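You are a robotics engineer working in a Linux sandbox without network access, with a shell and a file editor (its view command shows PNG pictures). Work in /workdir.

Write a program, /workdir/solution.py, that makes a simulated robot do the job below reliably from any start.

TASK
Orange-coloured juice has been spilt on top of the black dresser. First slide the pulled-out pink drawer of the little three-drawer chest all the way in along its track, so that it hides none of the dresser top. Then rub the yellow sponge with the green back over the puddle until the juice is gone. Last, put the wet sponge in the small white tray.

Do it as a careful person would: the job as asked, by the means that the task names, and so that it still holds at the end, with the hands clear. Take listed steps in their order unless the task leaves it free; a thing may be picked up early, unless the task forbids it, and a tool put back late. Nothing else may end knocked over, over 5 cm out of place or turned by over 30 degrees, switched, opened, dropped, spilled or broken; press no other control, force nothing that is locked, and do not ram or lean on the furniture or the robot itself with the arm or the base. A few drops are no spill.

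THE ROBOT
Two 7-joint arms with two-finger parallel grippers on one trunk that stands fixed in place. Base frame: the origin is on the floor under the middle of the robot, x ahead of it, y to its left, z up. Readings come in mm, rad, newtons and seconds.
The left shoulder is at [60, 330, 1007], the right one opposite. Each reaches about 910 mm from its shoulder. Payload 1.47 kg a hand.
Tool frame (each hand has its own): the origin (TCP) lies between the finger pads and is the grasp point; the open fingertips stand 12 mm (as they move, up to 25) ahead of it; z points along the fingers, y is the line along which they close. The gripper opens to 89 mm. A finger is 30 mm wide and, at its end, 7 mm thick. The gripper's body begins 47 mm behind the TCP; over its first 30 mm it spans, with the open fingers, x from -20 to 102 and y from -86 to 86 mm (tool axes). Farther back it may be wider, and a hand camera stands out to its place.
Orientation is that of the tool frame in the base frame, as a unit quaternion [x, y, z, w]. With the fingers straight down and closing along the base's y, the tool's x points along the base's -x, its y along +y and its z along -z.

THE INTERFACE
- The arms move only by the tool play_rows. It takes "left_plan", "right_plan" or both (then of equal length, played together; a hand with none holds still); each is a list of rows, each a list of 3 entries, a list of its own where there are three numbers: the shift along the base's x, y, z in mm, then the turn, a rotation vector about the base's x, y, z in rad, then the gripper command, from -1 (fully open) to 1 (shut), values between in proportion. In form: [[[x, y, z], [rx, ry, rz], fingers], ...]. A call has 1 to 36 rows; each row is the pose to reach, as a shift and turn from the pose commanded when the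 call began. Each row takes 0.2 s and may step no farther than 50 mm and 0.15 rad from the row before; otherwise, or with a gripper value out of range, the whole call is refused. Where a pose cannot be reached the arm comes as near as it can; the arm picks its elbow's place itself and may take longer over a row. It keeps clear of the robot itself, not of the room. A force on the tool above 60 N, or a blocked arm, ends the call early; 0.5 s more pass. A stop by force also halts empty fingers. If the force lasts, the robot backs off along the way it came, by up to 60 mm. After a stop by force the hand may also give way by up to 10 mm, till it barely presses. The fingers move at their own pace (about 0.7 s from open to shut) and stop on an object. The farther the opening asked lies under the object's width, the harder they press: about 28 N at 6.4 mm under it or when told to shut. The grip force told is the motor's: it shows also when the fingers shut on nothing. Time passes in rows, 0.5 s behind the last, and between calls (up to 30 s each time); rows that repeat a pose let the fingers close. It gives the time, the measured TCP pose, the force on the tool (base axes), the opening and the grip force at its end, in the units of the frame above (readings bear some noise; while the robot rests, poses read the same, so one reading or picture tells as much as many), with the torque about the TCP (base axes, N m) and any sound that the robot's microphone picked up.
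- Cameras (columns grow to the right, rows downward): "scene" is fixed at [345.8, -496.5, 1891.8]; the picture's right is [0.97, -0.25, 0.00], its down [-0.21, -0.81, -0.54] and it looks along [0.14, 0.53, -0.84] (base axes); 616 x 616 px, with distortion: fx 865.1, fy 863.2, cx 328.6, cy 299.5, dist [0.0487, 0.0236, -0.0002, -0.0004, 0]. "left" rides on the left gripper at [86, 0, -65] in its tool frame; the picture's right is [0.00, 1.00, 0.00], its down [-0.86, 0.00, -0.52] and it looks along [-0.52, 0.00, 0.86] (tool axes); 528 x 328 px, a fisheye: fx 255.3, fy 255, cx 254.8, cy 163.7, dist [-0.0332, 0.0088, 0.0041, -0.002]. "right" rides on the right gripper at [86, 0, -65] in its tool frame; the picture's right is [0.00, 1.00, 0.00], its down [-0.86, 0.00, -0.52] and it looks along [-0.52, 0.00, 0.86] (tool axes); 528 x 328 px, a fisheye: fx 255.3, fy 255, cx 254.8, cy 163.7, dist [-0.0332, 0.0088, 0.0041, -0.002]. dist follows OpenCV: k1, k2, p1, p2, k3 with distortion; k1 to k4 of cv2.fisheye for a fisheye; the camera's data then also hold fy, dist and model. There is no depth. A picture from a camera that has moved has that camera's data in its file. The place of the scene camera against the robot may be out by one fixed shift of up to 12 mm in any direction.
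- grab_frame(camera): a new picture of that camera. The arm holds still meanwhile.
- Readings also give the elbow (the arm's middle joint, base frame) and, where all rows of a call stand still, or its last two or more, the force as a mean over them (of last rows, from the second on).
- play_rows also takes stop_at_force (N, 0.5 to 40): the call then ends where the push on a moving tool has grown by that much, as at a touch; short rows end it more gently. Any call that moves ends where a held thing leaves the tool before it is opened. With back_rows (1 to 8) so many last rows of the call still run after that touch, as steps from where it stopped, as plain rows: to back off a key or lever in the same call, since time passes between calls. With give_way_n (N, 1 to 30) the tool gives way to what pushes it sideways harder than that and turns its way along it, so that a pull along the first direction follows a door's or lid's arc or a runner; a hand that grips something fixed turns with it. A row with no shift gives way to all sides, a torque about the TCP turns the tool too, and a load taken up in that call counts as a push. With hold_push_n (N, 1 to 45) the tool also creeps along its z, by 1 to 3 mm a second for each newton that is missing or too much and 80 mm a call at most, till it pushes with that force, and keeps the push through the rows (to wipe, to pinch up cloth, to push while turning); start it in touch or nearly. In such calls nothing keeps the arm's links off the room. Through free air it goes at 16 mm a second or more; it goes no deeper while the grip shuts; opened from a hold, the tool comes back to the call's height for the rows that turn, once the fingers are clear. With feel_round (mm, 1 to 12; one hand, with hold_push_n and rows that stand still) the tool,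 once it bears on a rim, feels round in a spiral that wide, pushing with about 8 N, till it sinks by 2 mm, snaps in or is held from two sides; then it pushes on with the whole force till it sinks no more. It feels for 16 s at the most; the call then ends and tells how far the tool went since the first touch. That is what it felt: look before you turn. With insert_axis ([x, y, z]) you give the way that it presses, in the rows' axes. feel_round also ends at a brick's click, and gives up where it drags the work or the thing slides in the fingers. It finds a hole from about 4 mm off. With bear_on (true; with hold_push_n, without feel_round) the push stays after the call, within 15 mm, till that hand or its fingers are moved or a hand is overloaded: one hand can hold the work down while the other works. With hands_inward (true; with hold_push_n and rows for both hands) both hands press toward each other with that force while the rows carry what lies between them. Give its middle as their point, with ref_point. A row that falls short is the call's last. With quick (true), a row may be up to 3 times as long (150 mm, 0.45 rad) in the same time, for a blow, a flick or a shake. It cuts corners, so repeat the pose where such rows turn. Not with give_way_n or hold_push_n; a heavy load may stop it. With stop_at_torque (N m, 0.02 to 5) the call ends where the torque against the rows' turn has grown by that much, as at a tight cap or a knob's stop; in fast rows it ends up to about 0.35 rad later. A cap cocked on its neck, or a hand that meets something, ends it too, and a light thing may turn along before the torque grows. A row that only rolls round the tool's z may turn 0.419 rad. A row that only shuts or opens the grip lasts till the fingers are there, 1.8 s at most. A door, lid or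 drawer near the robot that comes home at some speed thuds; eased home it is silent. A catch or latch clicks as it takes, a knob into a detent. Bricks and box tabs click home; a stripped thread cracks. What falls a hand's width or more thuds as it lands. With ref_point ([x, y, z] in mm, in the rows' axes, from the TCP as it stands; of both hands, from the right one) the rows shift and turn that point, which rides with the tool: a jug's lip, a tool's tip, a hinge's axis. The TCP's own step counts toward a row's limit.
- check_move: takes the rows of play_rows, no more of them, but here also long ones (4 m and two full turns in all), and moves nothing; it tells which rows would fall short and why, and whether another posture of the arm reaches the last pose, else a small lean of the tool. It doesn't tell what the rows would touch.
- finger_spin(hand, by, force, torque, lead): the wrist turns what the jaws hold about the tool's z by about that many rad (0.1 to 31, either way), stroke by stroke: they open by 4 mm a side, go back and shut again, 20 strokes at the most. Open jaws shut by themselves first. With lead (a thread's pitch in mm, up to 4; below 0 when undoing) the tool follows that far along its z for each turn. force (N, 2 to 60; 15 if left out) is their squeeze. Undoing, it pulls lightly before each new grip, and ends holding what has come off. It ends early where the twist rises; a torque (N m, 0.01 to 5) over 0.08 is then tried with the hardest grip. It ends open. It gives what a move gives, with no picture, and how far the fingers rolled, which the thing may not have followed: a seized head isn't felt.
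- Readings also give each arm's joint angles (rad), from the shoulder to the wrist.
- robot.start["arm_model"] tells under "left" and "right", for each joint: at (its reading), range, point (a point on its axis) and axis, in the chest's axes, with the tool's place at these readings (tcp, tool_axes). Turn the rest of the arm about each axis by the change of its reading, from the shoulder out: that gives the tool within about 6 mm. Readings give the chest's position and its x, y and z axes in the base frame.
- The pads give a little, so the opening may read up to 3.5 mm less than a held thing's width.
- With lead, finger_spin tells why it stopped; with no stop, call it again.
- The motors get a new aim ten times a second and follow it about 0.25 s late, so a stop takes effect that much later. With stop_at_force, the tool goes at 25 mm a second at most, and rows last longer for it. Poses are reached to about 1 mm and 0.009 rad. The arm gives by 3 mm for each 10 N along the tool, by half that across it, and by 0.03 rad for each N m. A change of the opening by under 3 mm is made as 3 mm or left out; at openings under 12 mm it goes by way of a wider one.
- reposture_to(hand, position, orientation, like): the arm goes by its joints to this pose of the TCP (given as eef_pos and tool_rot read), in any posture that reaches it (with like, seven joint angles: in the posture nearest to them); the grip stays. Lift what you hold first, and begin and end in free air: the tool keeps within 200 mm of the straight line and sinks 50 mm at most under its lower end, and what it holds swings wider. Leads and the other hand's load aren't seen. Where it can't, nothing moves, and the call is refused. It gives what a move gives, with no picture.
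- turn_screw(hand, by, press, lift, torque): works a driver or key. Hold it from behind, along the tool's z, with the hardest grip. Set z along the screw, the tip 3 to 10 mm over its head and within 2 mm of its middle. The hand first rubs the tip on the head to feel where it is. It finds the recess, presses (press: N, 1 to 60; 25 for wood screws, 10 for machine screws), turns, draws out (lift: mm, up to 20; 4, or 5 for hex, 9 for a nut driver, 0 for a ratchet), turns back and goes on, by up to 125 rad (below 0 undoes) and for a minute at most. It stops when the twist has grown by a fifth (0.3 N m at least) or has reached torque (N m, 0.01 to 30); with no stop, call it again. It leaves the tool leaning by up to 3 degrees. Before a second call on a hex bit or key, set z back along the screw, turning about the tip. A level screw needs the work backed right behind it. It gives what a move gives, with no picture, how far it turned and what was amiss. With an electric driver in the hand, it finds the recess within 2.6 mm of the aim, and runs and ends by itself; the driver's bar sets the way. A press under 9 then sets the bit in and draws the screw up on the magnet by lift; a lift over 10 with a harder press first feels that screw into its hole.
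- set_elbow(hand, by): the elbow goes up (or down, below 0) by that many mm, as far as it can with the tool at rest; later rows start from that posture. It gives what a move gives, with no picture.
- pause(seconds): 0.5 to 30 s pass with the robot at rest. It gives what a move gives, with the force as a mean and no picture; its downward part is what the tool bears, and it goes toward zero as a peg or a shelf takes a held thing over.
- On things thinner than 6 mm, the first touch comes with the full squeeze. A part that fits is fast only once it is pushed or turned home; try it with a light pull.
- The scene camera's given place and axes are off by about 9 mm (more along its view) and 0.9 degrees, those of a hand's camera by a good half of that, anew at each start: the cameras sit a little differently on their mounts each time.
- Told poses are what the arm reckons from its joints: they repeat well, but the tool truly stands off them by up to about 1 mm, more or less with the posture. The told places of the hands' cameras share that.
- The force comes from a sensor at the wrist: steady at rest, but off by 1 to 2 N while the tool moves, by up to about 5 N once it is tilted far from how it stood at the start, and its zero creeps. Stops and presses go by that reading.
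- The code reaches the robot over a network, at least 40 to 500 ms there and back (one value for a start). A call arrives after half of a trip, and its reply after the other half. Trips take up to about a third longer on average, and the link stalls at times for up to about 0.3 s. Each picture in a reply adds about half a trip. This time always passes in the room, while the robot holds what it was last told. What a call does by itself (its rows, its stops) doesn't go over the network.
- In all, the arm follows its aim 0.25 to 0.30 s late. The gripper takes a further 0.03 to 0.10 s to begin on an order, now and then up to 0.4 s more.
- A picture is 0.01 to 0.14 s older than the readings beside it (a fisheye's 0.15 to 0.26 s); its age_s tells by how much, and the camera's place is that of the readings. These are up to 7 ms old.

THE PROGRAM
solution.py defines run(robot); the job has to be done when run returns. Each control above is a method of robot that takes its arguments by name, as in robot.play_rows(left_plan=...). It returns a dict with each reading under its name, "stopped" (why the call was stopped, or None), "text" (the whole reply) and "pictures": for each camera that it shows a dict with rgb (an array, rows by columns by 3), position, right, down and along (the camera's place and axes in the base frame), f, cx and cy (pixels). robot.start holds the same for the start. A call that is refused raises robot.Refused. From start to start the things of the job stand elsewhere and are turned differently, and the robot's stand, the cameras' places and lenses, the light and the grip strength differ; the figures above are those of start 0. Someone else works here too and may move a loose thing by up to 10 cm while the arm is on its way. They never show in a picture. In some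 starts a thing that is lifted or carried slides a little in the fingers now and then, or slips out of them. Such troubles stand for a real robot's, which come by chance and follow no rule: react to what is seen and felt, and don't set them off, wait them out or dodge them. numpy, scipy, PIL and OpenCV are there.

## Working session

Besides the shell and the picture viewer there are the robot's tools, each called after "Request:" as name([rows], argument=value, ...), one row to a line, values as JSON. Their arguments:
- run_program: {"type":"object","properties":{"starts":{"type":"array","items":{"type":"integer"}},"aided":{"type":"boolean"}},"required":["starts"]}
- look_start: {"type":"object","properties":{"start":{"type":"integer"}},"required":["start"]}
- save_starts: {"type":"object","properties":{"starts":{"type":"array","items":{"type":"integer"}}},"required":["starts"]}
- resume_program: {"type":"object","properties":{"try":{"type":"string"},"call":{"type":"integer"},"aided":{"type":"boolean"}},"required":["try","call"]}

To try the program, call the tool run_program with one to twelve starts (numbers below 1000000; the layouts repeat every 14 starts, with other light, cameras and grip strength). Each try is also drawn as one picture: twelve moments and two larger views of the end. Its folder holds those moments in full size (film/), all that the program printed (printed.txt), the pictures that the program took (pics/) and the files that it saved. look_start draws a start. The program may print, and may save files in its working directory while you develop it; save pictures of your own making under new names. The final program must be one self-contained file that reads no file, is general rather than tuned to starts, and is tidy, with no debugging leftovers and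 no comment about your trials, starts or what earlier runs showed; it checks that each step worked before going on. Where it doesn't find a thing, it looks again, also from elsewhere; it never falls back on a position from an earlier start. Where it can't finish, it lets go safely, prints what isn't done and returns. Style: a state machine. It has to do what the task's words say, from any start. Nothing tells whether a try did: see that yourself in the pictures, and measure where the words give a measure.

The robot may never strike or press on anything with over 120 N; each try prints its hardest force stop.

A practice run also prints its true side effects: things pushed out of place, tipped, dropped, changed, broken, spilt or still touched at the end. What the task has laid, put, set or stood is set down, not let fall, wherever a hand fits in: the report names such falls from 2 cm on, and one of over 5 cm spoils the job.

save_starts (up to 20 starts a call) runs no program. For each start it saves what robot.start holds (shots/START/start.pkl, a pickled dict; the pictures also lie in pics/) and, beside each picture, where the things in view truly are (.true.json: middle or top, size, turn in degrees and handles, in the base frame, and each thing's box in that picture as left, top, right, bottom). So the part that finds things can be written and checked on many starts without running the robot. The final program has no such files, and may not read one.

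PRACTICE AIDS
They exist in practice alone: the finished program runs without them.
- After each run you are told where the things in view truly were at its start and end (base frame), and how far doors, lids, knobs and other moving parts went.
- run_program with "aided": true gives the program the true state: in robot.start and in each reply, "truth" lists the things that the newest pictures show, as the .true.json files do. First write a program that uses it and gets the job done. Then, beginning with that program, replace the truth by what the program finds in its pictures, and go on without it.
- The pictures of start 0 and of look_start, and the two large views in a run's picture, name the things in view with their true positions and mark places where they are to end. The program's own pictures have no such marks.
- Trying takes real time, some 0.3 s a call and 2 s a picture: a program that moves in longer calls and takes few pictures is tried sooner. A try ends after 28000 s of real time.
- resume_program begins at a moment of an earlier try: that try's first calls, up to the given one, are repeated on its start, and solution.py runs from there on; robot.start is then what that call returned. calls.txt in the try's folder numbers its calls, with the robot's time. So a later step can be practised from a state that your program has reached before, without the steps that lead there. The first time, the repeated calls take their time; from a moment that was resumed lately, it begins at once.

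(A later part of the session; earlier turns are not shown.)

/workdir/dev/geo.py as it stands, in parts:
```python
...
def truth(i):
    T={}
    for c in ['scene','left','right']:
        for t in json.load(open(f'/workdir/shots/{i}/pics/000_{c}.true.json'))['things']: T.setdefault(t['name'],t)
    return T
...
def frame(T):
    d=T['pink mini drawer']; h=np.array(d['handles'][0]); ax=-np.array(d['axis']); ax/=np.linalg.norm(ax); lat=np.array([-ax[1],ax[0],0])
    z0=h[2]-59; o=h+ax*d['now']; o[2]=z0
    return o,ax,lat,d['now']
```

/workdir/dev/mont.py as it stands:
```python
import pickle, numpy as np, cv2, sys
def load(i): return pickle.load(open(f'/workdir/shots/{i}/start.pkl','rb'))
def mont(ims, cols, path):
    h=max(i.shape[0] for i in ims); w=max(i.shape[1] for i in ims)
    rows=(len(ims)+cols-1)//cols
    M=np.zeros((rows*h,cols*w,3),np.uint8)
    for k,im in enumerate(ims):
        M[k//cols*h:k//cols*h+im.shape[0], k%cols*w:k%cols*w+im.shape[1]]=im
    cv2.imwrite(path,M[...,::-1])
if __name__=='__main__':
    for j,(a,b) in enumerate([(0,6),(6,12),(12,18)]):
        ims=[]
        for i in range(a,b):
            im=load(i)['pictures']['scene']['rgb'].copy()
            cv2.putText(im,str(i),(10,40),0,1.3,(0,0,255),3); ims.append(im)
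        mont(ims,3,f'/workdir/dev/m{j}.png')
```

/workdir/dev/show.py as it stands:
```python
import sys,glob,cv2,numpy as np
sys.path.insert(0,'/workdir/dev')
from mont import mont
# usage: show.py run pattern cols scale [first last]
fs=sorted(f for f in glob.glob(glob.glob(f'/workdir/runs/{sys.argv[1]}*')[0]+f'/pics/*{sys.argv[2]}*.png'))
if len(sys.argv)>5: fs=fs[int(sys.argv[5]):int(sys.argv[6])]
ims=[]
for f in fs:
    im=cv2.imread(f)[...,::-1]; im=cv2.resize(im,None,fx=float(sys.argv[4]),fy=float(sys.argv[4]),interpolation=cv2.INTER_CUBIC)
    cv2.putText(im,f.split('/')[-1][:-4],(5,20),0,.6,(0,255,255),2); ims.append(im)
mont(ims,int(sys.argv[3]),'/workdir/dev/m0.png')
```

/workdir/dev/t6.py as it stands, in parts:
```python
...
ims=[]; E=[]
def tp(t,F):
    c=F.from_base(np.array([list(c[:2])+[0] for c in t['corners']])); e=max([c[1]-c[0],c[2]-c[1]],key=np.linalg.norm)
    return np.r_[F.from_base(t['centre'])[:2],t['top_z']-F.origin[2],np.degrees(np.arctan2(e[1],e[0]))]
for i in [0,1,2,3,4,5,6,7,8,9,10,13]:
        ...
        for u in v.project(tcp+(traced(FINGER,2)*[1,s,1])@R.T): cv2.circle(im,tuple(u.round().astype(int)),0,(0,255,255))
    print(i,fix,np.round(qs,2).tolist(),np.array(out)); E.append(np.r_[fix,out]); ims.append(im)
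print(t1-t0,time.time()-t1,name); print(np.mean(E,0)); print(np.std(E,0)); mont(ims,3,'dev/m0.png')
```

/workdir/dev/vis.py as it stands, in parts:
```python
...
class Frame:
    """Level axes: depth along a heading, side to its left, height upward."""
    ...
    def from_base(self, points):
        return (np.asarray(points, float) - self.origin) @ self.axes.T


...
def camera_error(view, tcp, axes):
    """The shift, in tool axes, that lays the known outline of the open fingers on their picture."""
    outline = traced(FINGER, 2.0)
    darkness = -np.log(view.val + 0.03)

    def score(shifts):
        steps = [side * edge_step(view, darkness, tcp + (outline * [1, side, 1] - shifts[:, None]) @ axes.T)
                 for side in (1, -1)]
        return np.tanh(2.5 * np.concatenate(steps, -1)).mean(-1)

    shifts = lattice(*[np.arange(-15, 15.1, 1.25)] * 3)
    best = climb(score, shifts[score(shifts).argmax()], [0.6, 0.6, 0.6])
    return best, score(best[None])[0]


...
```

```bash
cd /workdir; python3 - <<'E'
s=open('dev/t6.py').read()
s=s.replace("def tp(t,F):\n","def tp(t,F):\n    if 'yaw' in t: return np.r_[F.from_base(t['centre'])[:2],t['foot_top_z'][1]-F.origin[2],t['yaw']-F.yaw+90]\n")
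open('dev/t6.py','w').write(s)
E
python3 dev/t6.py
```

```text
0 [ 1.9 10.4  6.2] [0.30000001192092896, 0.9900000095367432, 0.800000011920929] [ -5.5   6.8  12.8   0.4  -3.5   2.8  -0.8 -89.4  -4.   -4.    9.    0.9  -1.6  -8.5  -5.2 -89.4]
1 [  5.8 -12.8   5.7] [0.25, 0.7900000214576721, 0.9700000286102295] [  2.8   3.5   9.8  -0.3   1.8   2.5  12.5 -89.7  14.1  13.6   7.5  -0.3  13.   12.6  10.2 -89.7]
2 [-0.5 15.8 12.3] [0.25, 0.9700000286102295, 0.8600000143051147] [-12.9  -7.1  15.2  -0.1  -4.8  -1.5  -2.2  89.3  -9.5 -23.6   4.8  -0.1  -1.4 -18.  -13.5  89.3]
3 [ 1.2 14.8  3. ] [0.2199999988079071, 0.9900000095367432, 0.8899999856948853] [ -5.    5.3  10.8  -0.8   2.4   5.   -6.8  89.   -4.3  -9.7  10.   -0.8   3.2 -10.4  -8.2  89. ]
4 [ 11.    1.4 -10.8] [0.25, 0.5, 0.8299999833106995] [ -3.9   6.7  21.    0.4   0.6   0.2   6.5 -89.6   7.3  -9.8  -5.2   0.4   6.3  -0.2  18.5  89.9]
5 [-13.9  14.   12.7] [0.25, 0.9800000190734863, 0.8700000047683716] [-11.9  12.1  11.5   0.2  -3.6   6.3  -9.   89.4 -20.6  -0.2  -6.5   0.2 -12.6  -8.3 -21.   88.9]
6 [ 1.1 12.1 -2.6] [0.23999999463558197, 0.9700000286102295, 0.9399999976158142] [ -2.5   4.1   0.   -0.1   2.3   2.3 -10.8  89.4  -5.5  -7.9   2.2  -0.1  -1.1  -9.3  -8.5  89.9]
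7 [-8.9 12.8 -0.1] [0.23999999463558197, 0.9800000190734863, 0.9900000095367432] [  6.9   4.7  18.8  -0.9   4.2   0.3   5.8  89.6  -2.4  -7.3  14.2  -0.4  -4.8 -11.7   1.2  89.6]
8 [ 14.8   2.5 -10.8] [0.20999999344348907, 0.7699999809265137, 0.9900000095367432] [ -4.2  11.2  15.8  -0.1  -2.8   7.2   2.  -89.9   4.    3.7  21.    0.4   4.    3.4  19.2 -89.9]
9 [-15.3  15.6  -9.1] [0.28999999165534973, 0.9800000190734863, 0.9399999976158142] [ -2.6   1.3  13.    0.7   3.1  -1.8  -6.8  89.7 -23.2 -10.3  13.    0.7 -17.5 -13.8  -6.8  89.7]
10 [-13.3  10.    6.8] [0.2199999988079071, 0.9200000166893005, 0.9900000095367432] [ -2.2   9.9  21.   -0.5  -4.7   5.3  -0.2  89.9 -12.    5.   15.   -0.5 -15.6  -1.9 -12.2  89.9]
13 [10.8 15.  -0.3] [0.20999999344348907, 1.0, 0.9800000190734863] [ -2.8   3.8   9.    0.2   3.8   0.9  -5.2  89.8   4.3 -12.7  14.2  -0.3  10.6 -15.2   0.   89.8]
0.22067928314208984 0.23101067543029785 drip tray
[-0.4  9.3  1.1 -3.7  5.2 13.2 -0.1 -0.1  2.4 -1.2 29.8 -4.3 -5.3  8.3  0.  -1.5 -6.8 -2.2 44.8]
[ 9.9  8.1  7.9  5.2  4.9  5.6  0.5  3.4  2.9  6.7 84.4 10.5  9.3  7.9  0.5  9.4  8.4 12.1 77.6]
```

View /workdir/dev/m0.png

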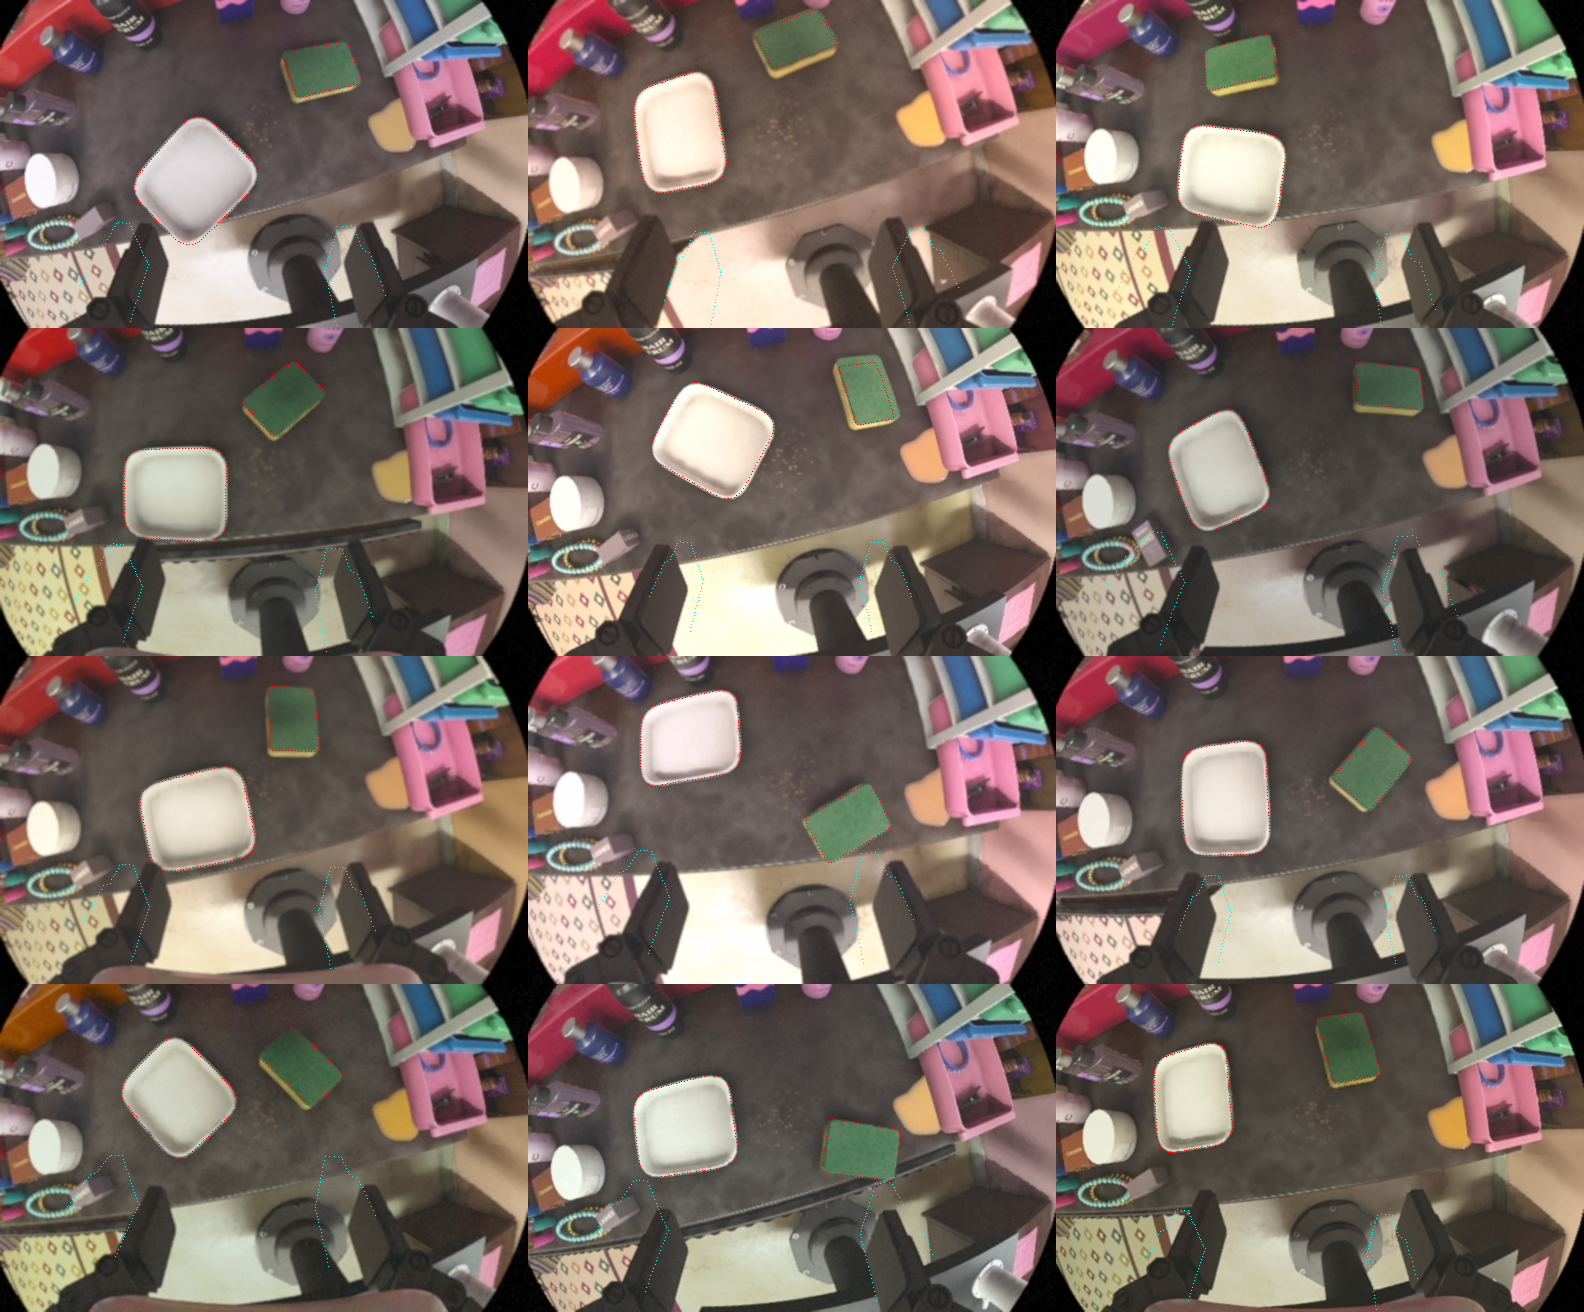

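```bash
cd /workdir; sed -i 's/darkness = -np.log(view.val + 0.03)/light = np.log(view.val + 0.03)/; s/edge_step(view, darkness/edge_step(view, light/' dev/vis.py; sed -i "s/-F.yaw+90\]/-F.yaw]/; s/np.round(qs,2).tolist()/np.round(np.array(qs,float),2).tolist()/" dev/t6.py; python3 dev/t6.py
```

```text
0 [ 4.  -0.4  4. ] [0.89, 0.99, 0.8] [-5.5  6.8 12.8  0.4 -3.5  2.8 -0.8  0.6 -0.3  6.1 12.   0.4  2.1  1.6 -2.2  0.6]
1 [-5.5  5.8  9.8] [0.66, 0.79, 0.97] [ 2.8  3.5  9.8 -0.3  1.8  2.5 12.5  0.3  1.3 -2.1 -1.5 -0.3  0.3 -3.1  1.2  0.3]
2 [ 5.  -1.6  2.4] [0.87, 0.97, 0.86] [-12.9  -7.1  15.2  -0.1  -4.8  -1.5  -2.2  -0.7  -7.2  -6.4  16.   -0.1   1.2  -0.8  -1.5  -1.2]
3 [ 4.7  3.4 -4.3] [0.86, 0.99, 0.89] [-5.   5.3 10.8 -0.8  2.4  5.  -6.8 -1.  -3.5  1.5 17.5 -0.8  3.9  1.2 -0.8 -1. ]
4 [-3.3  1.4  8.3] [0.84, 0.99, 0.99] [-3.9  6.7 21.   0.4  0.6  0.2  6.5  0.4 -2.8  4.5 11.2  0.4  1.4 -1.7 -1.8  0.4]
5 [ 6.   4.  -1.1] [0.89, 0.98, 0.96] [-11.9  12.1  11.5   0.2  -3.6   6.3  -9.   -0.6  -8.2   7.3  15.2   0.2  -0.3   1.   -4.5  -1.1]
6 [ 5.   0.8 -8.8] [0.89, 0.97, 0.94] [ -2.5   4.1   0.   -0.1   2.3   2.3 -10.8  -0.6  -2.2   2.9   9.   -0.1   1.9   1.6  -1.   -0.1]
7 [-5.   1.2  2.5] [0.85, 0.98, 0.99] [ 6.9  4.7 18.8 -0.9  4.2  0.3  5.8 -0.4  3.6  3.6 13.5 -0.4  1.2 -0.4  0.5 -0.9]
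8 [0.  2.6 4.3] [0.76, 0.96, 0.99] [-4.2 11.2 15.8 -0.1 -2.8  7.2  2.   0.1 -2.7  8.2 12.  -0.1 -1.3  4.2 -1.8  0.1]
9 [-0.7 -3.6 -6.2] [0.83, 0.98, 0.94] [-2.6  1.3 13.   0.7  3.1 -1.8 -6.8 -0.3 -5.6  5.8 18.2  0.7  0.1  2.3 -1.5 -0.3]
10 [3.  3.3 6.5] [0.65, 0.91, 0.99] [-2.2  9.9 21.  -0.5 -4.7  5.3 -0.2 -0.1  3.   6.9 21.  -0.5 -0.2  0.4 -4.  -0.1]
13 [ 2.   0.  -5.7] [0.87, 1.0, 0.98] [-2.8  3.8  9.   0.2  3.8  0.9 -5.2 -0.2 -3.6  3.8 14.2  0.2  2.7  1.3  0.  -0.2]
0.26500797271728516 0.24742627143859863 drip tray
[ 1.3  1.4  1.  -3.7  5.2 13.2 -0.1 -0.1  2.4 -1.2 -0.2 -2.3  3.5 13.2 -0.   1.1  0.6 -1.4 -0.3]
[3.9 2.5 5.9 5.2 4.9 5.6 0.5 3.4 2.9 6.7 0.5 3.6 4.  5.5 0.4 1.4 1.8 1.6 0.6]
```

View /workdir/dev/m0.png

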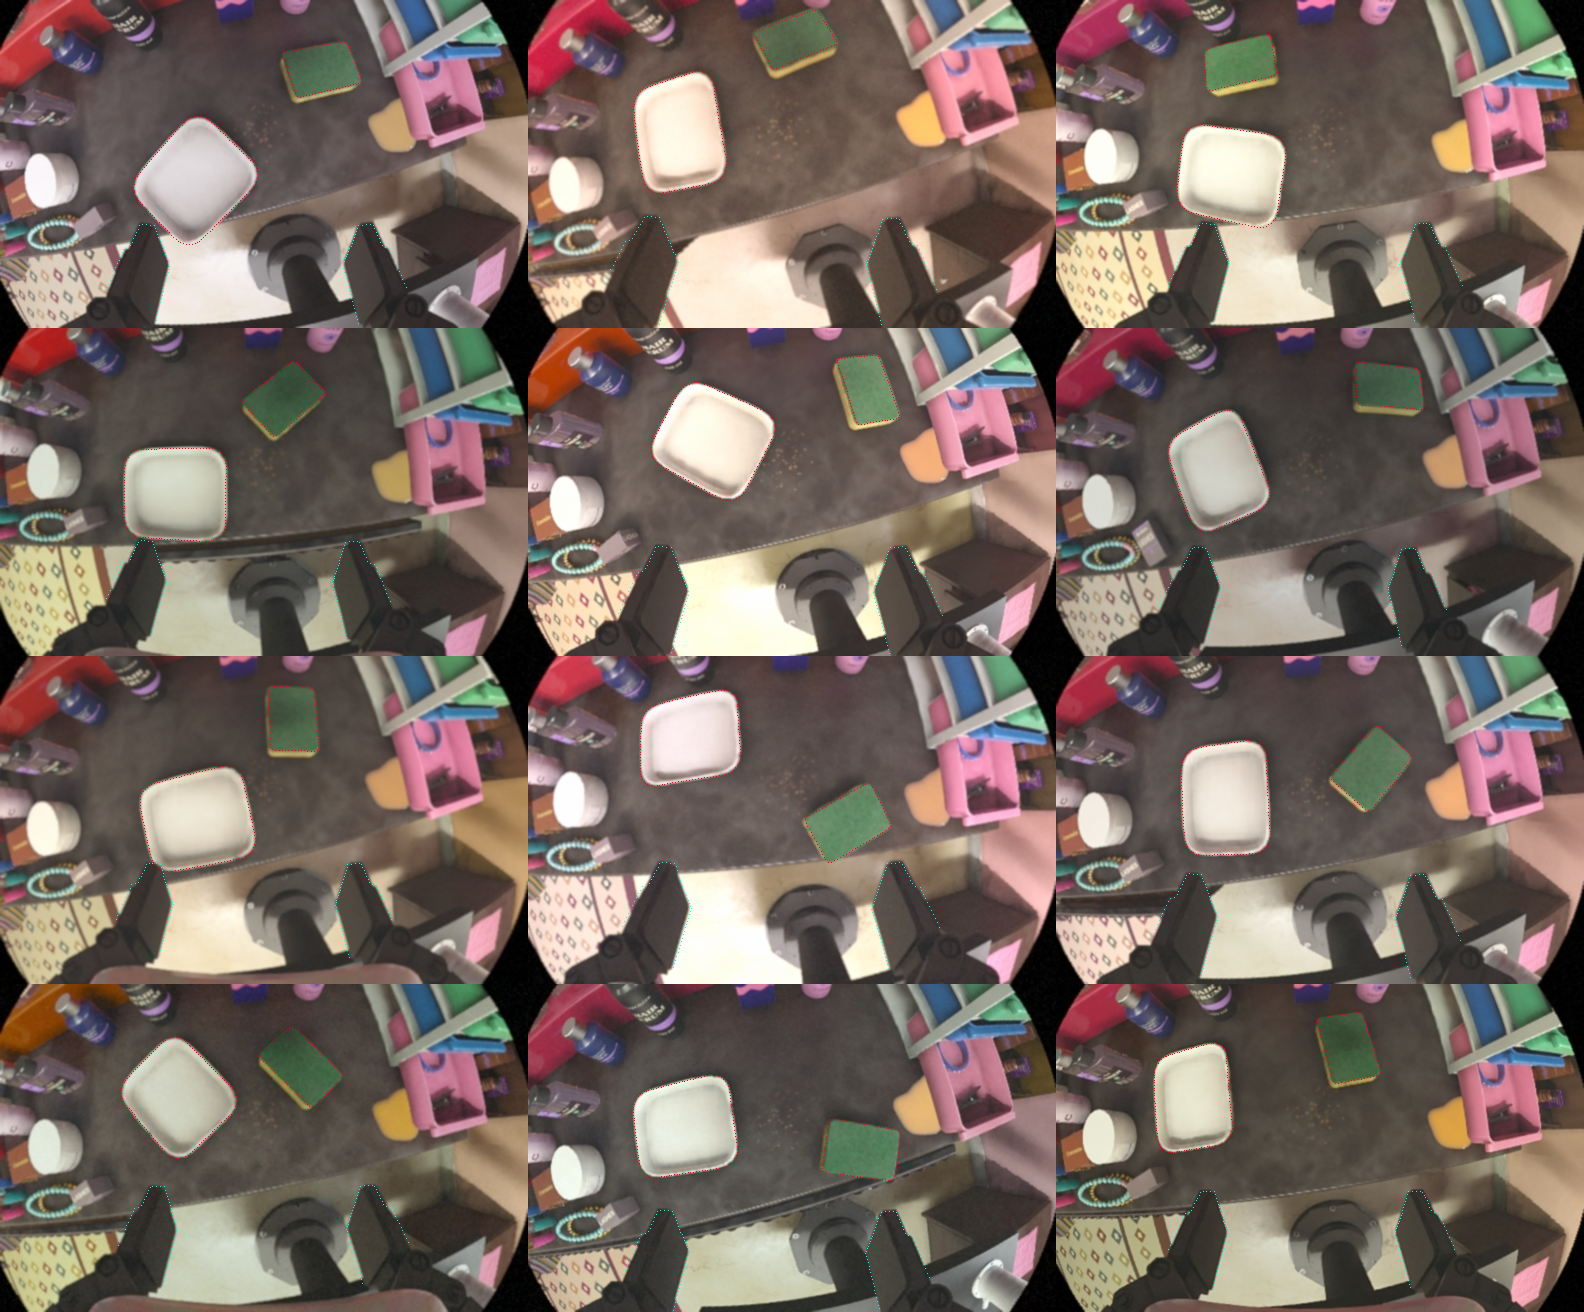

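```bash
cd /workdir; cut -c1-210 runs/006_start8/printed.txt | head -60; sed -n '/^def run/,$p' runs/006_start8/solution.py; python3 - <<'E'
import sys; sys.path.insert(0,'dev')
from geo import *
from vis import Frame
np.set_printoptions(precision=0,suppress=True,linewidth=200)
D={}
for i in range(100):
    T=truth(i); o,ax,lat,now=frame(T); F=Frame(o,np.degrees(np.arctan2(ax[1],ax[0])))
    for n,t in T.items():
        if 'centre' in t and 'size' in t: D.setdefault(n,[]).append(np.r_[F.from_base(t['centre']),t['size']])
for n,v in D.items():
    v=np.array(v)
    if v[:,2].mean()>0 and v[:,0].mean()<260 and -150<v[:,1].mean()<750: print(n[:22].ljust(22),len(v),v.min(0)[:3],v.max(0)[:3],np.median(v,0)[3:])
E
python3 dev/show.py 006 left 3 1 4 13
```

```text
['stopped', 'text', 'time_s', 'left_eef_pos', 'left_tool_rot', 'left_ft_force', 'left_wrist_torque', 'left_gripper_width', 'left_grasp_force', 'left_joint angles', 'left_elbow', 'right_eef_pos', 'right_tool_rot
['stopped', 'text', 'time_s', 'left_eef_pos', 'left_tool_rot', 'left_ft_force', 'left_wrist_torque', 'left_gripper_width', 'left_grasp_force', 'left_joint angles', 'left_elbow', 'right_eef_pos', 'right_tool_rot
l 82.6 aim [477.4 -69.1 967. ] at [476.7 -70.2 966.5] re 0.005 F [ 0.5 -0.5 -0.6] w 38.1 6.0 q [ 0.4  0.1  0.4  2.1 -0.1  0.5  0. ]  
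l 84.7 aim [507.7 -98.8 902. ] at [ 507.7 -100.5  907.1] re 0.005 F [-2.1  2.2  5.3] w 39.1 8.4 q [ 0.5  0.3  0.3  2.  -0.2  0.4  0.1]  
l 88.2 aim [507.7 -98.8 902. ] at [ 507.3 -103.4  906.4] re 0.011 F [ 1.1 -3.5  3.6] w 38.8 8.0 q [ 0.5  0.3  0.3  2.  -0.2  0.4  0.1]  
l 89.6 aim [477.4 -69.1 967. ] at [477.  -70.5 966.5] re 0.005 F [ 0.2 -0.4 -0.9] w 38.1 6.7 q [ 0.4  0.1  0.4  2.1 -0.1  0.5  0. ]  
l 91.4 aim [507.7 -98.8 902. ] at [ 507.4 -100.9  906.8] re 0.005 F [-2.1  2.5  5.9] w 39.1 8.7 q [ 0.5  0.3  0.3  2.  -0.2  0.4  0.1]  
l 95.0 aim [507.7 -98.8 902. ] at [ 507.8 -104.   906.1] re 0.011 F [ 0.5 -3.5  4.4] w 38.8 7.6 q [ 0.5  0.3  0.3  2.  -0.2  0.4  0.1]  
l 96.4 aim [477.4 -69.1 967. ] at [476.5 -70.1 966.6] re 0.005 F [ 0.2 -0.6 -0.5] w 38.1 6.9 q [ 0.4  0.1  0.4  2.1 -0.1  0.5  0. ]  
l 98.2 aim [507.7 -98.8 902. ] at [ 507.1 -100.1  906.8] re 0.005 F [-1.8  1.6  5.8] w 39.1 8.6 q [ 0.5  0.3  0.3  2.  -0.2  0.4  0.1]  
l 101.7 aim [507.7 -98.8 902. ] at [ 507.6 -103.3  906.6] re 0.011 F [ 0.4 -3.6  3.6] w 38.8 7.8 q [ 0.5  0.3  0.3  2.  -0.2  0.4  0.1]  
l 103.2 aim [477.4 -69.1 967. ] at [477.2 -69.9 966.6] re 0.004 F [ 0.5 -0.3 -0.8] w 38.1 6.6 q [ 0.4  0.1  0.4  2.1 -0.1  0.5  0. ]  
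l 105.0 aim [507.7 -98.8 902. ] at [ 507.5 -100.4  906.8] re 0.005 F [-1.8  2.3  6. ] w 39.1 8.9 q [ 0.5  0.3  0.3  2.  -0.2  0.4  0.1]  
l 108.5 aim [507.7 -98.8 902. ] at [ 507.5 -103.5  906.3] re 0.011 F [ 0.9 -3.3  4. ] w 38.8 8.6 q [ 0.5  0.3  0.3  2.  -0.2  0.4  0.1]  
l 110.0 aim [477.4 -69.1 967. ] at [476.7 -70.7 966.8] re 0.005 F [ 0.8 -0.4 -0.9] w 38.1 6.2 q [ 0.4  0.1  0.4  2.1 -0.1  0.5  0. ]  
def run(robot):
    s=robot.start; L=Hand(robot,'left'); R=Hand(robot,'right'); G=lambda c: robot.grab_frame(camera=c)
    ax=np.array([1,.01,0]); lat=np.cross(UP,ax); shut=np.array([589,-228,0.]); z0=867
    P=lambda a,l,z: np.r_[(shut+ax*a+lat*l)[:2],z0+z]
    L.grip=1-36/44.4; L.yaw=-45; L.tilt=25
    L.go(P(-110,160,100)); G('left'); G('scene')
    for k in range(4):
        L.go(P(-80,130,35),step=25)
        L.go(P(-80,130,35),step=15,via=[P(-80,30,35)])
        L.go(P(-110,160,100),via=[P(-80,130,60)]); G('left')
    G('scene')
drip tray              100 [-63. 372.  12.] [ 55. 458.  13.] [144. 120.  24.]
lashes box             91 [-87. 551.  12.] [-81. 552.  30.] [42. 25. 60.]
hair serum bottle cap  37 [159. 403. 171.] [163. 406. 172.] [40. 40. 40.]
cold cream jar lid     31 [ -7. 616.  53.] [ -1. 618.  53.] [82. 82. 14.]
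body lotion bottle cap 20 [155. 178. 148.] [157. 181. 149.] [24. 24. 26.]
gold choker            22 [-95. 655.   5.] [-89. 656.   5.] [132.  56.  10.]
cold cream jar         16 [ -7. 616.  28.] [ -1. 618.  28.] [82. 82. 56.]
musk box               13 [165. 269.  96.] [167. 271.  97.] [ 50.  40. 193.]
hair clip              87 [-69.   0.  20.] [ 87.   6. 293.] [72. 11. 16.]
hair serum bottle      7 [159. 403.  86.] [162. 406.  87.] [ 46.  46. 173.]
bead bracelet          9 [-95. 673.  15.] [-89. 674.  15.] [158.  50.  10.]
hairpin tin            68 [103.   3. 250.] [105.   6. 251.] [140. 150.  45.]
receipt pad            65 [103.  -2. 226.] [105.   2. 227.] [160. 180.   3.]
bangle                 62 [ 4. -1. 20.] [25.  1. 20.] [68. 68. 16.]
mini drawer chest      38 [105.  -1. 112.] [106.   2. 113.] [152. 187. 225.]
perfume bottle cap     13 [  99. -450.  115.] [147. 587. 174.] [25. 25. 26.]
```

View /workdir/dev/m0.png

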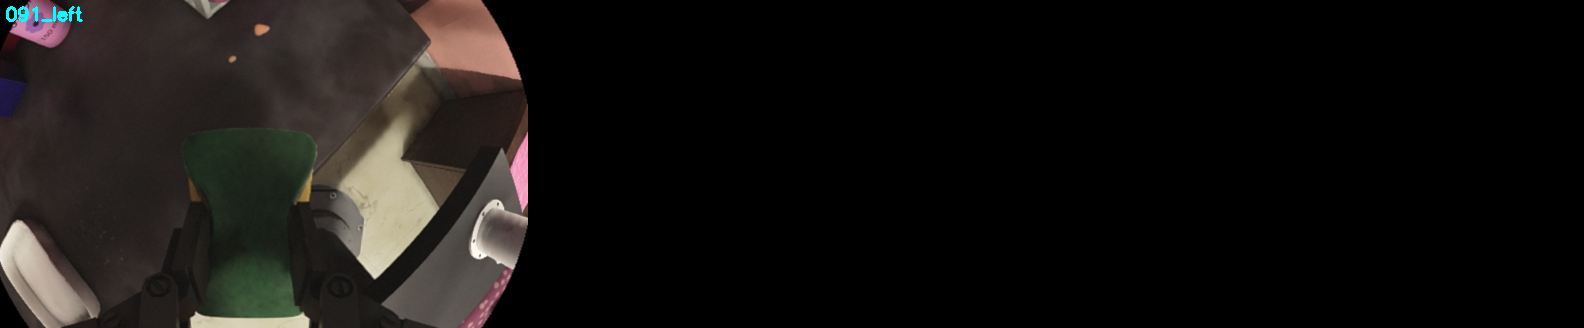

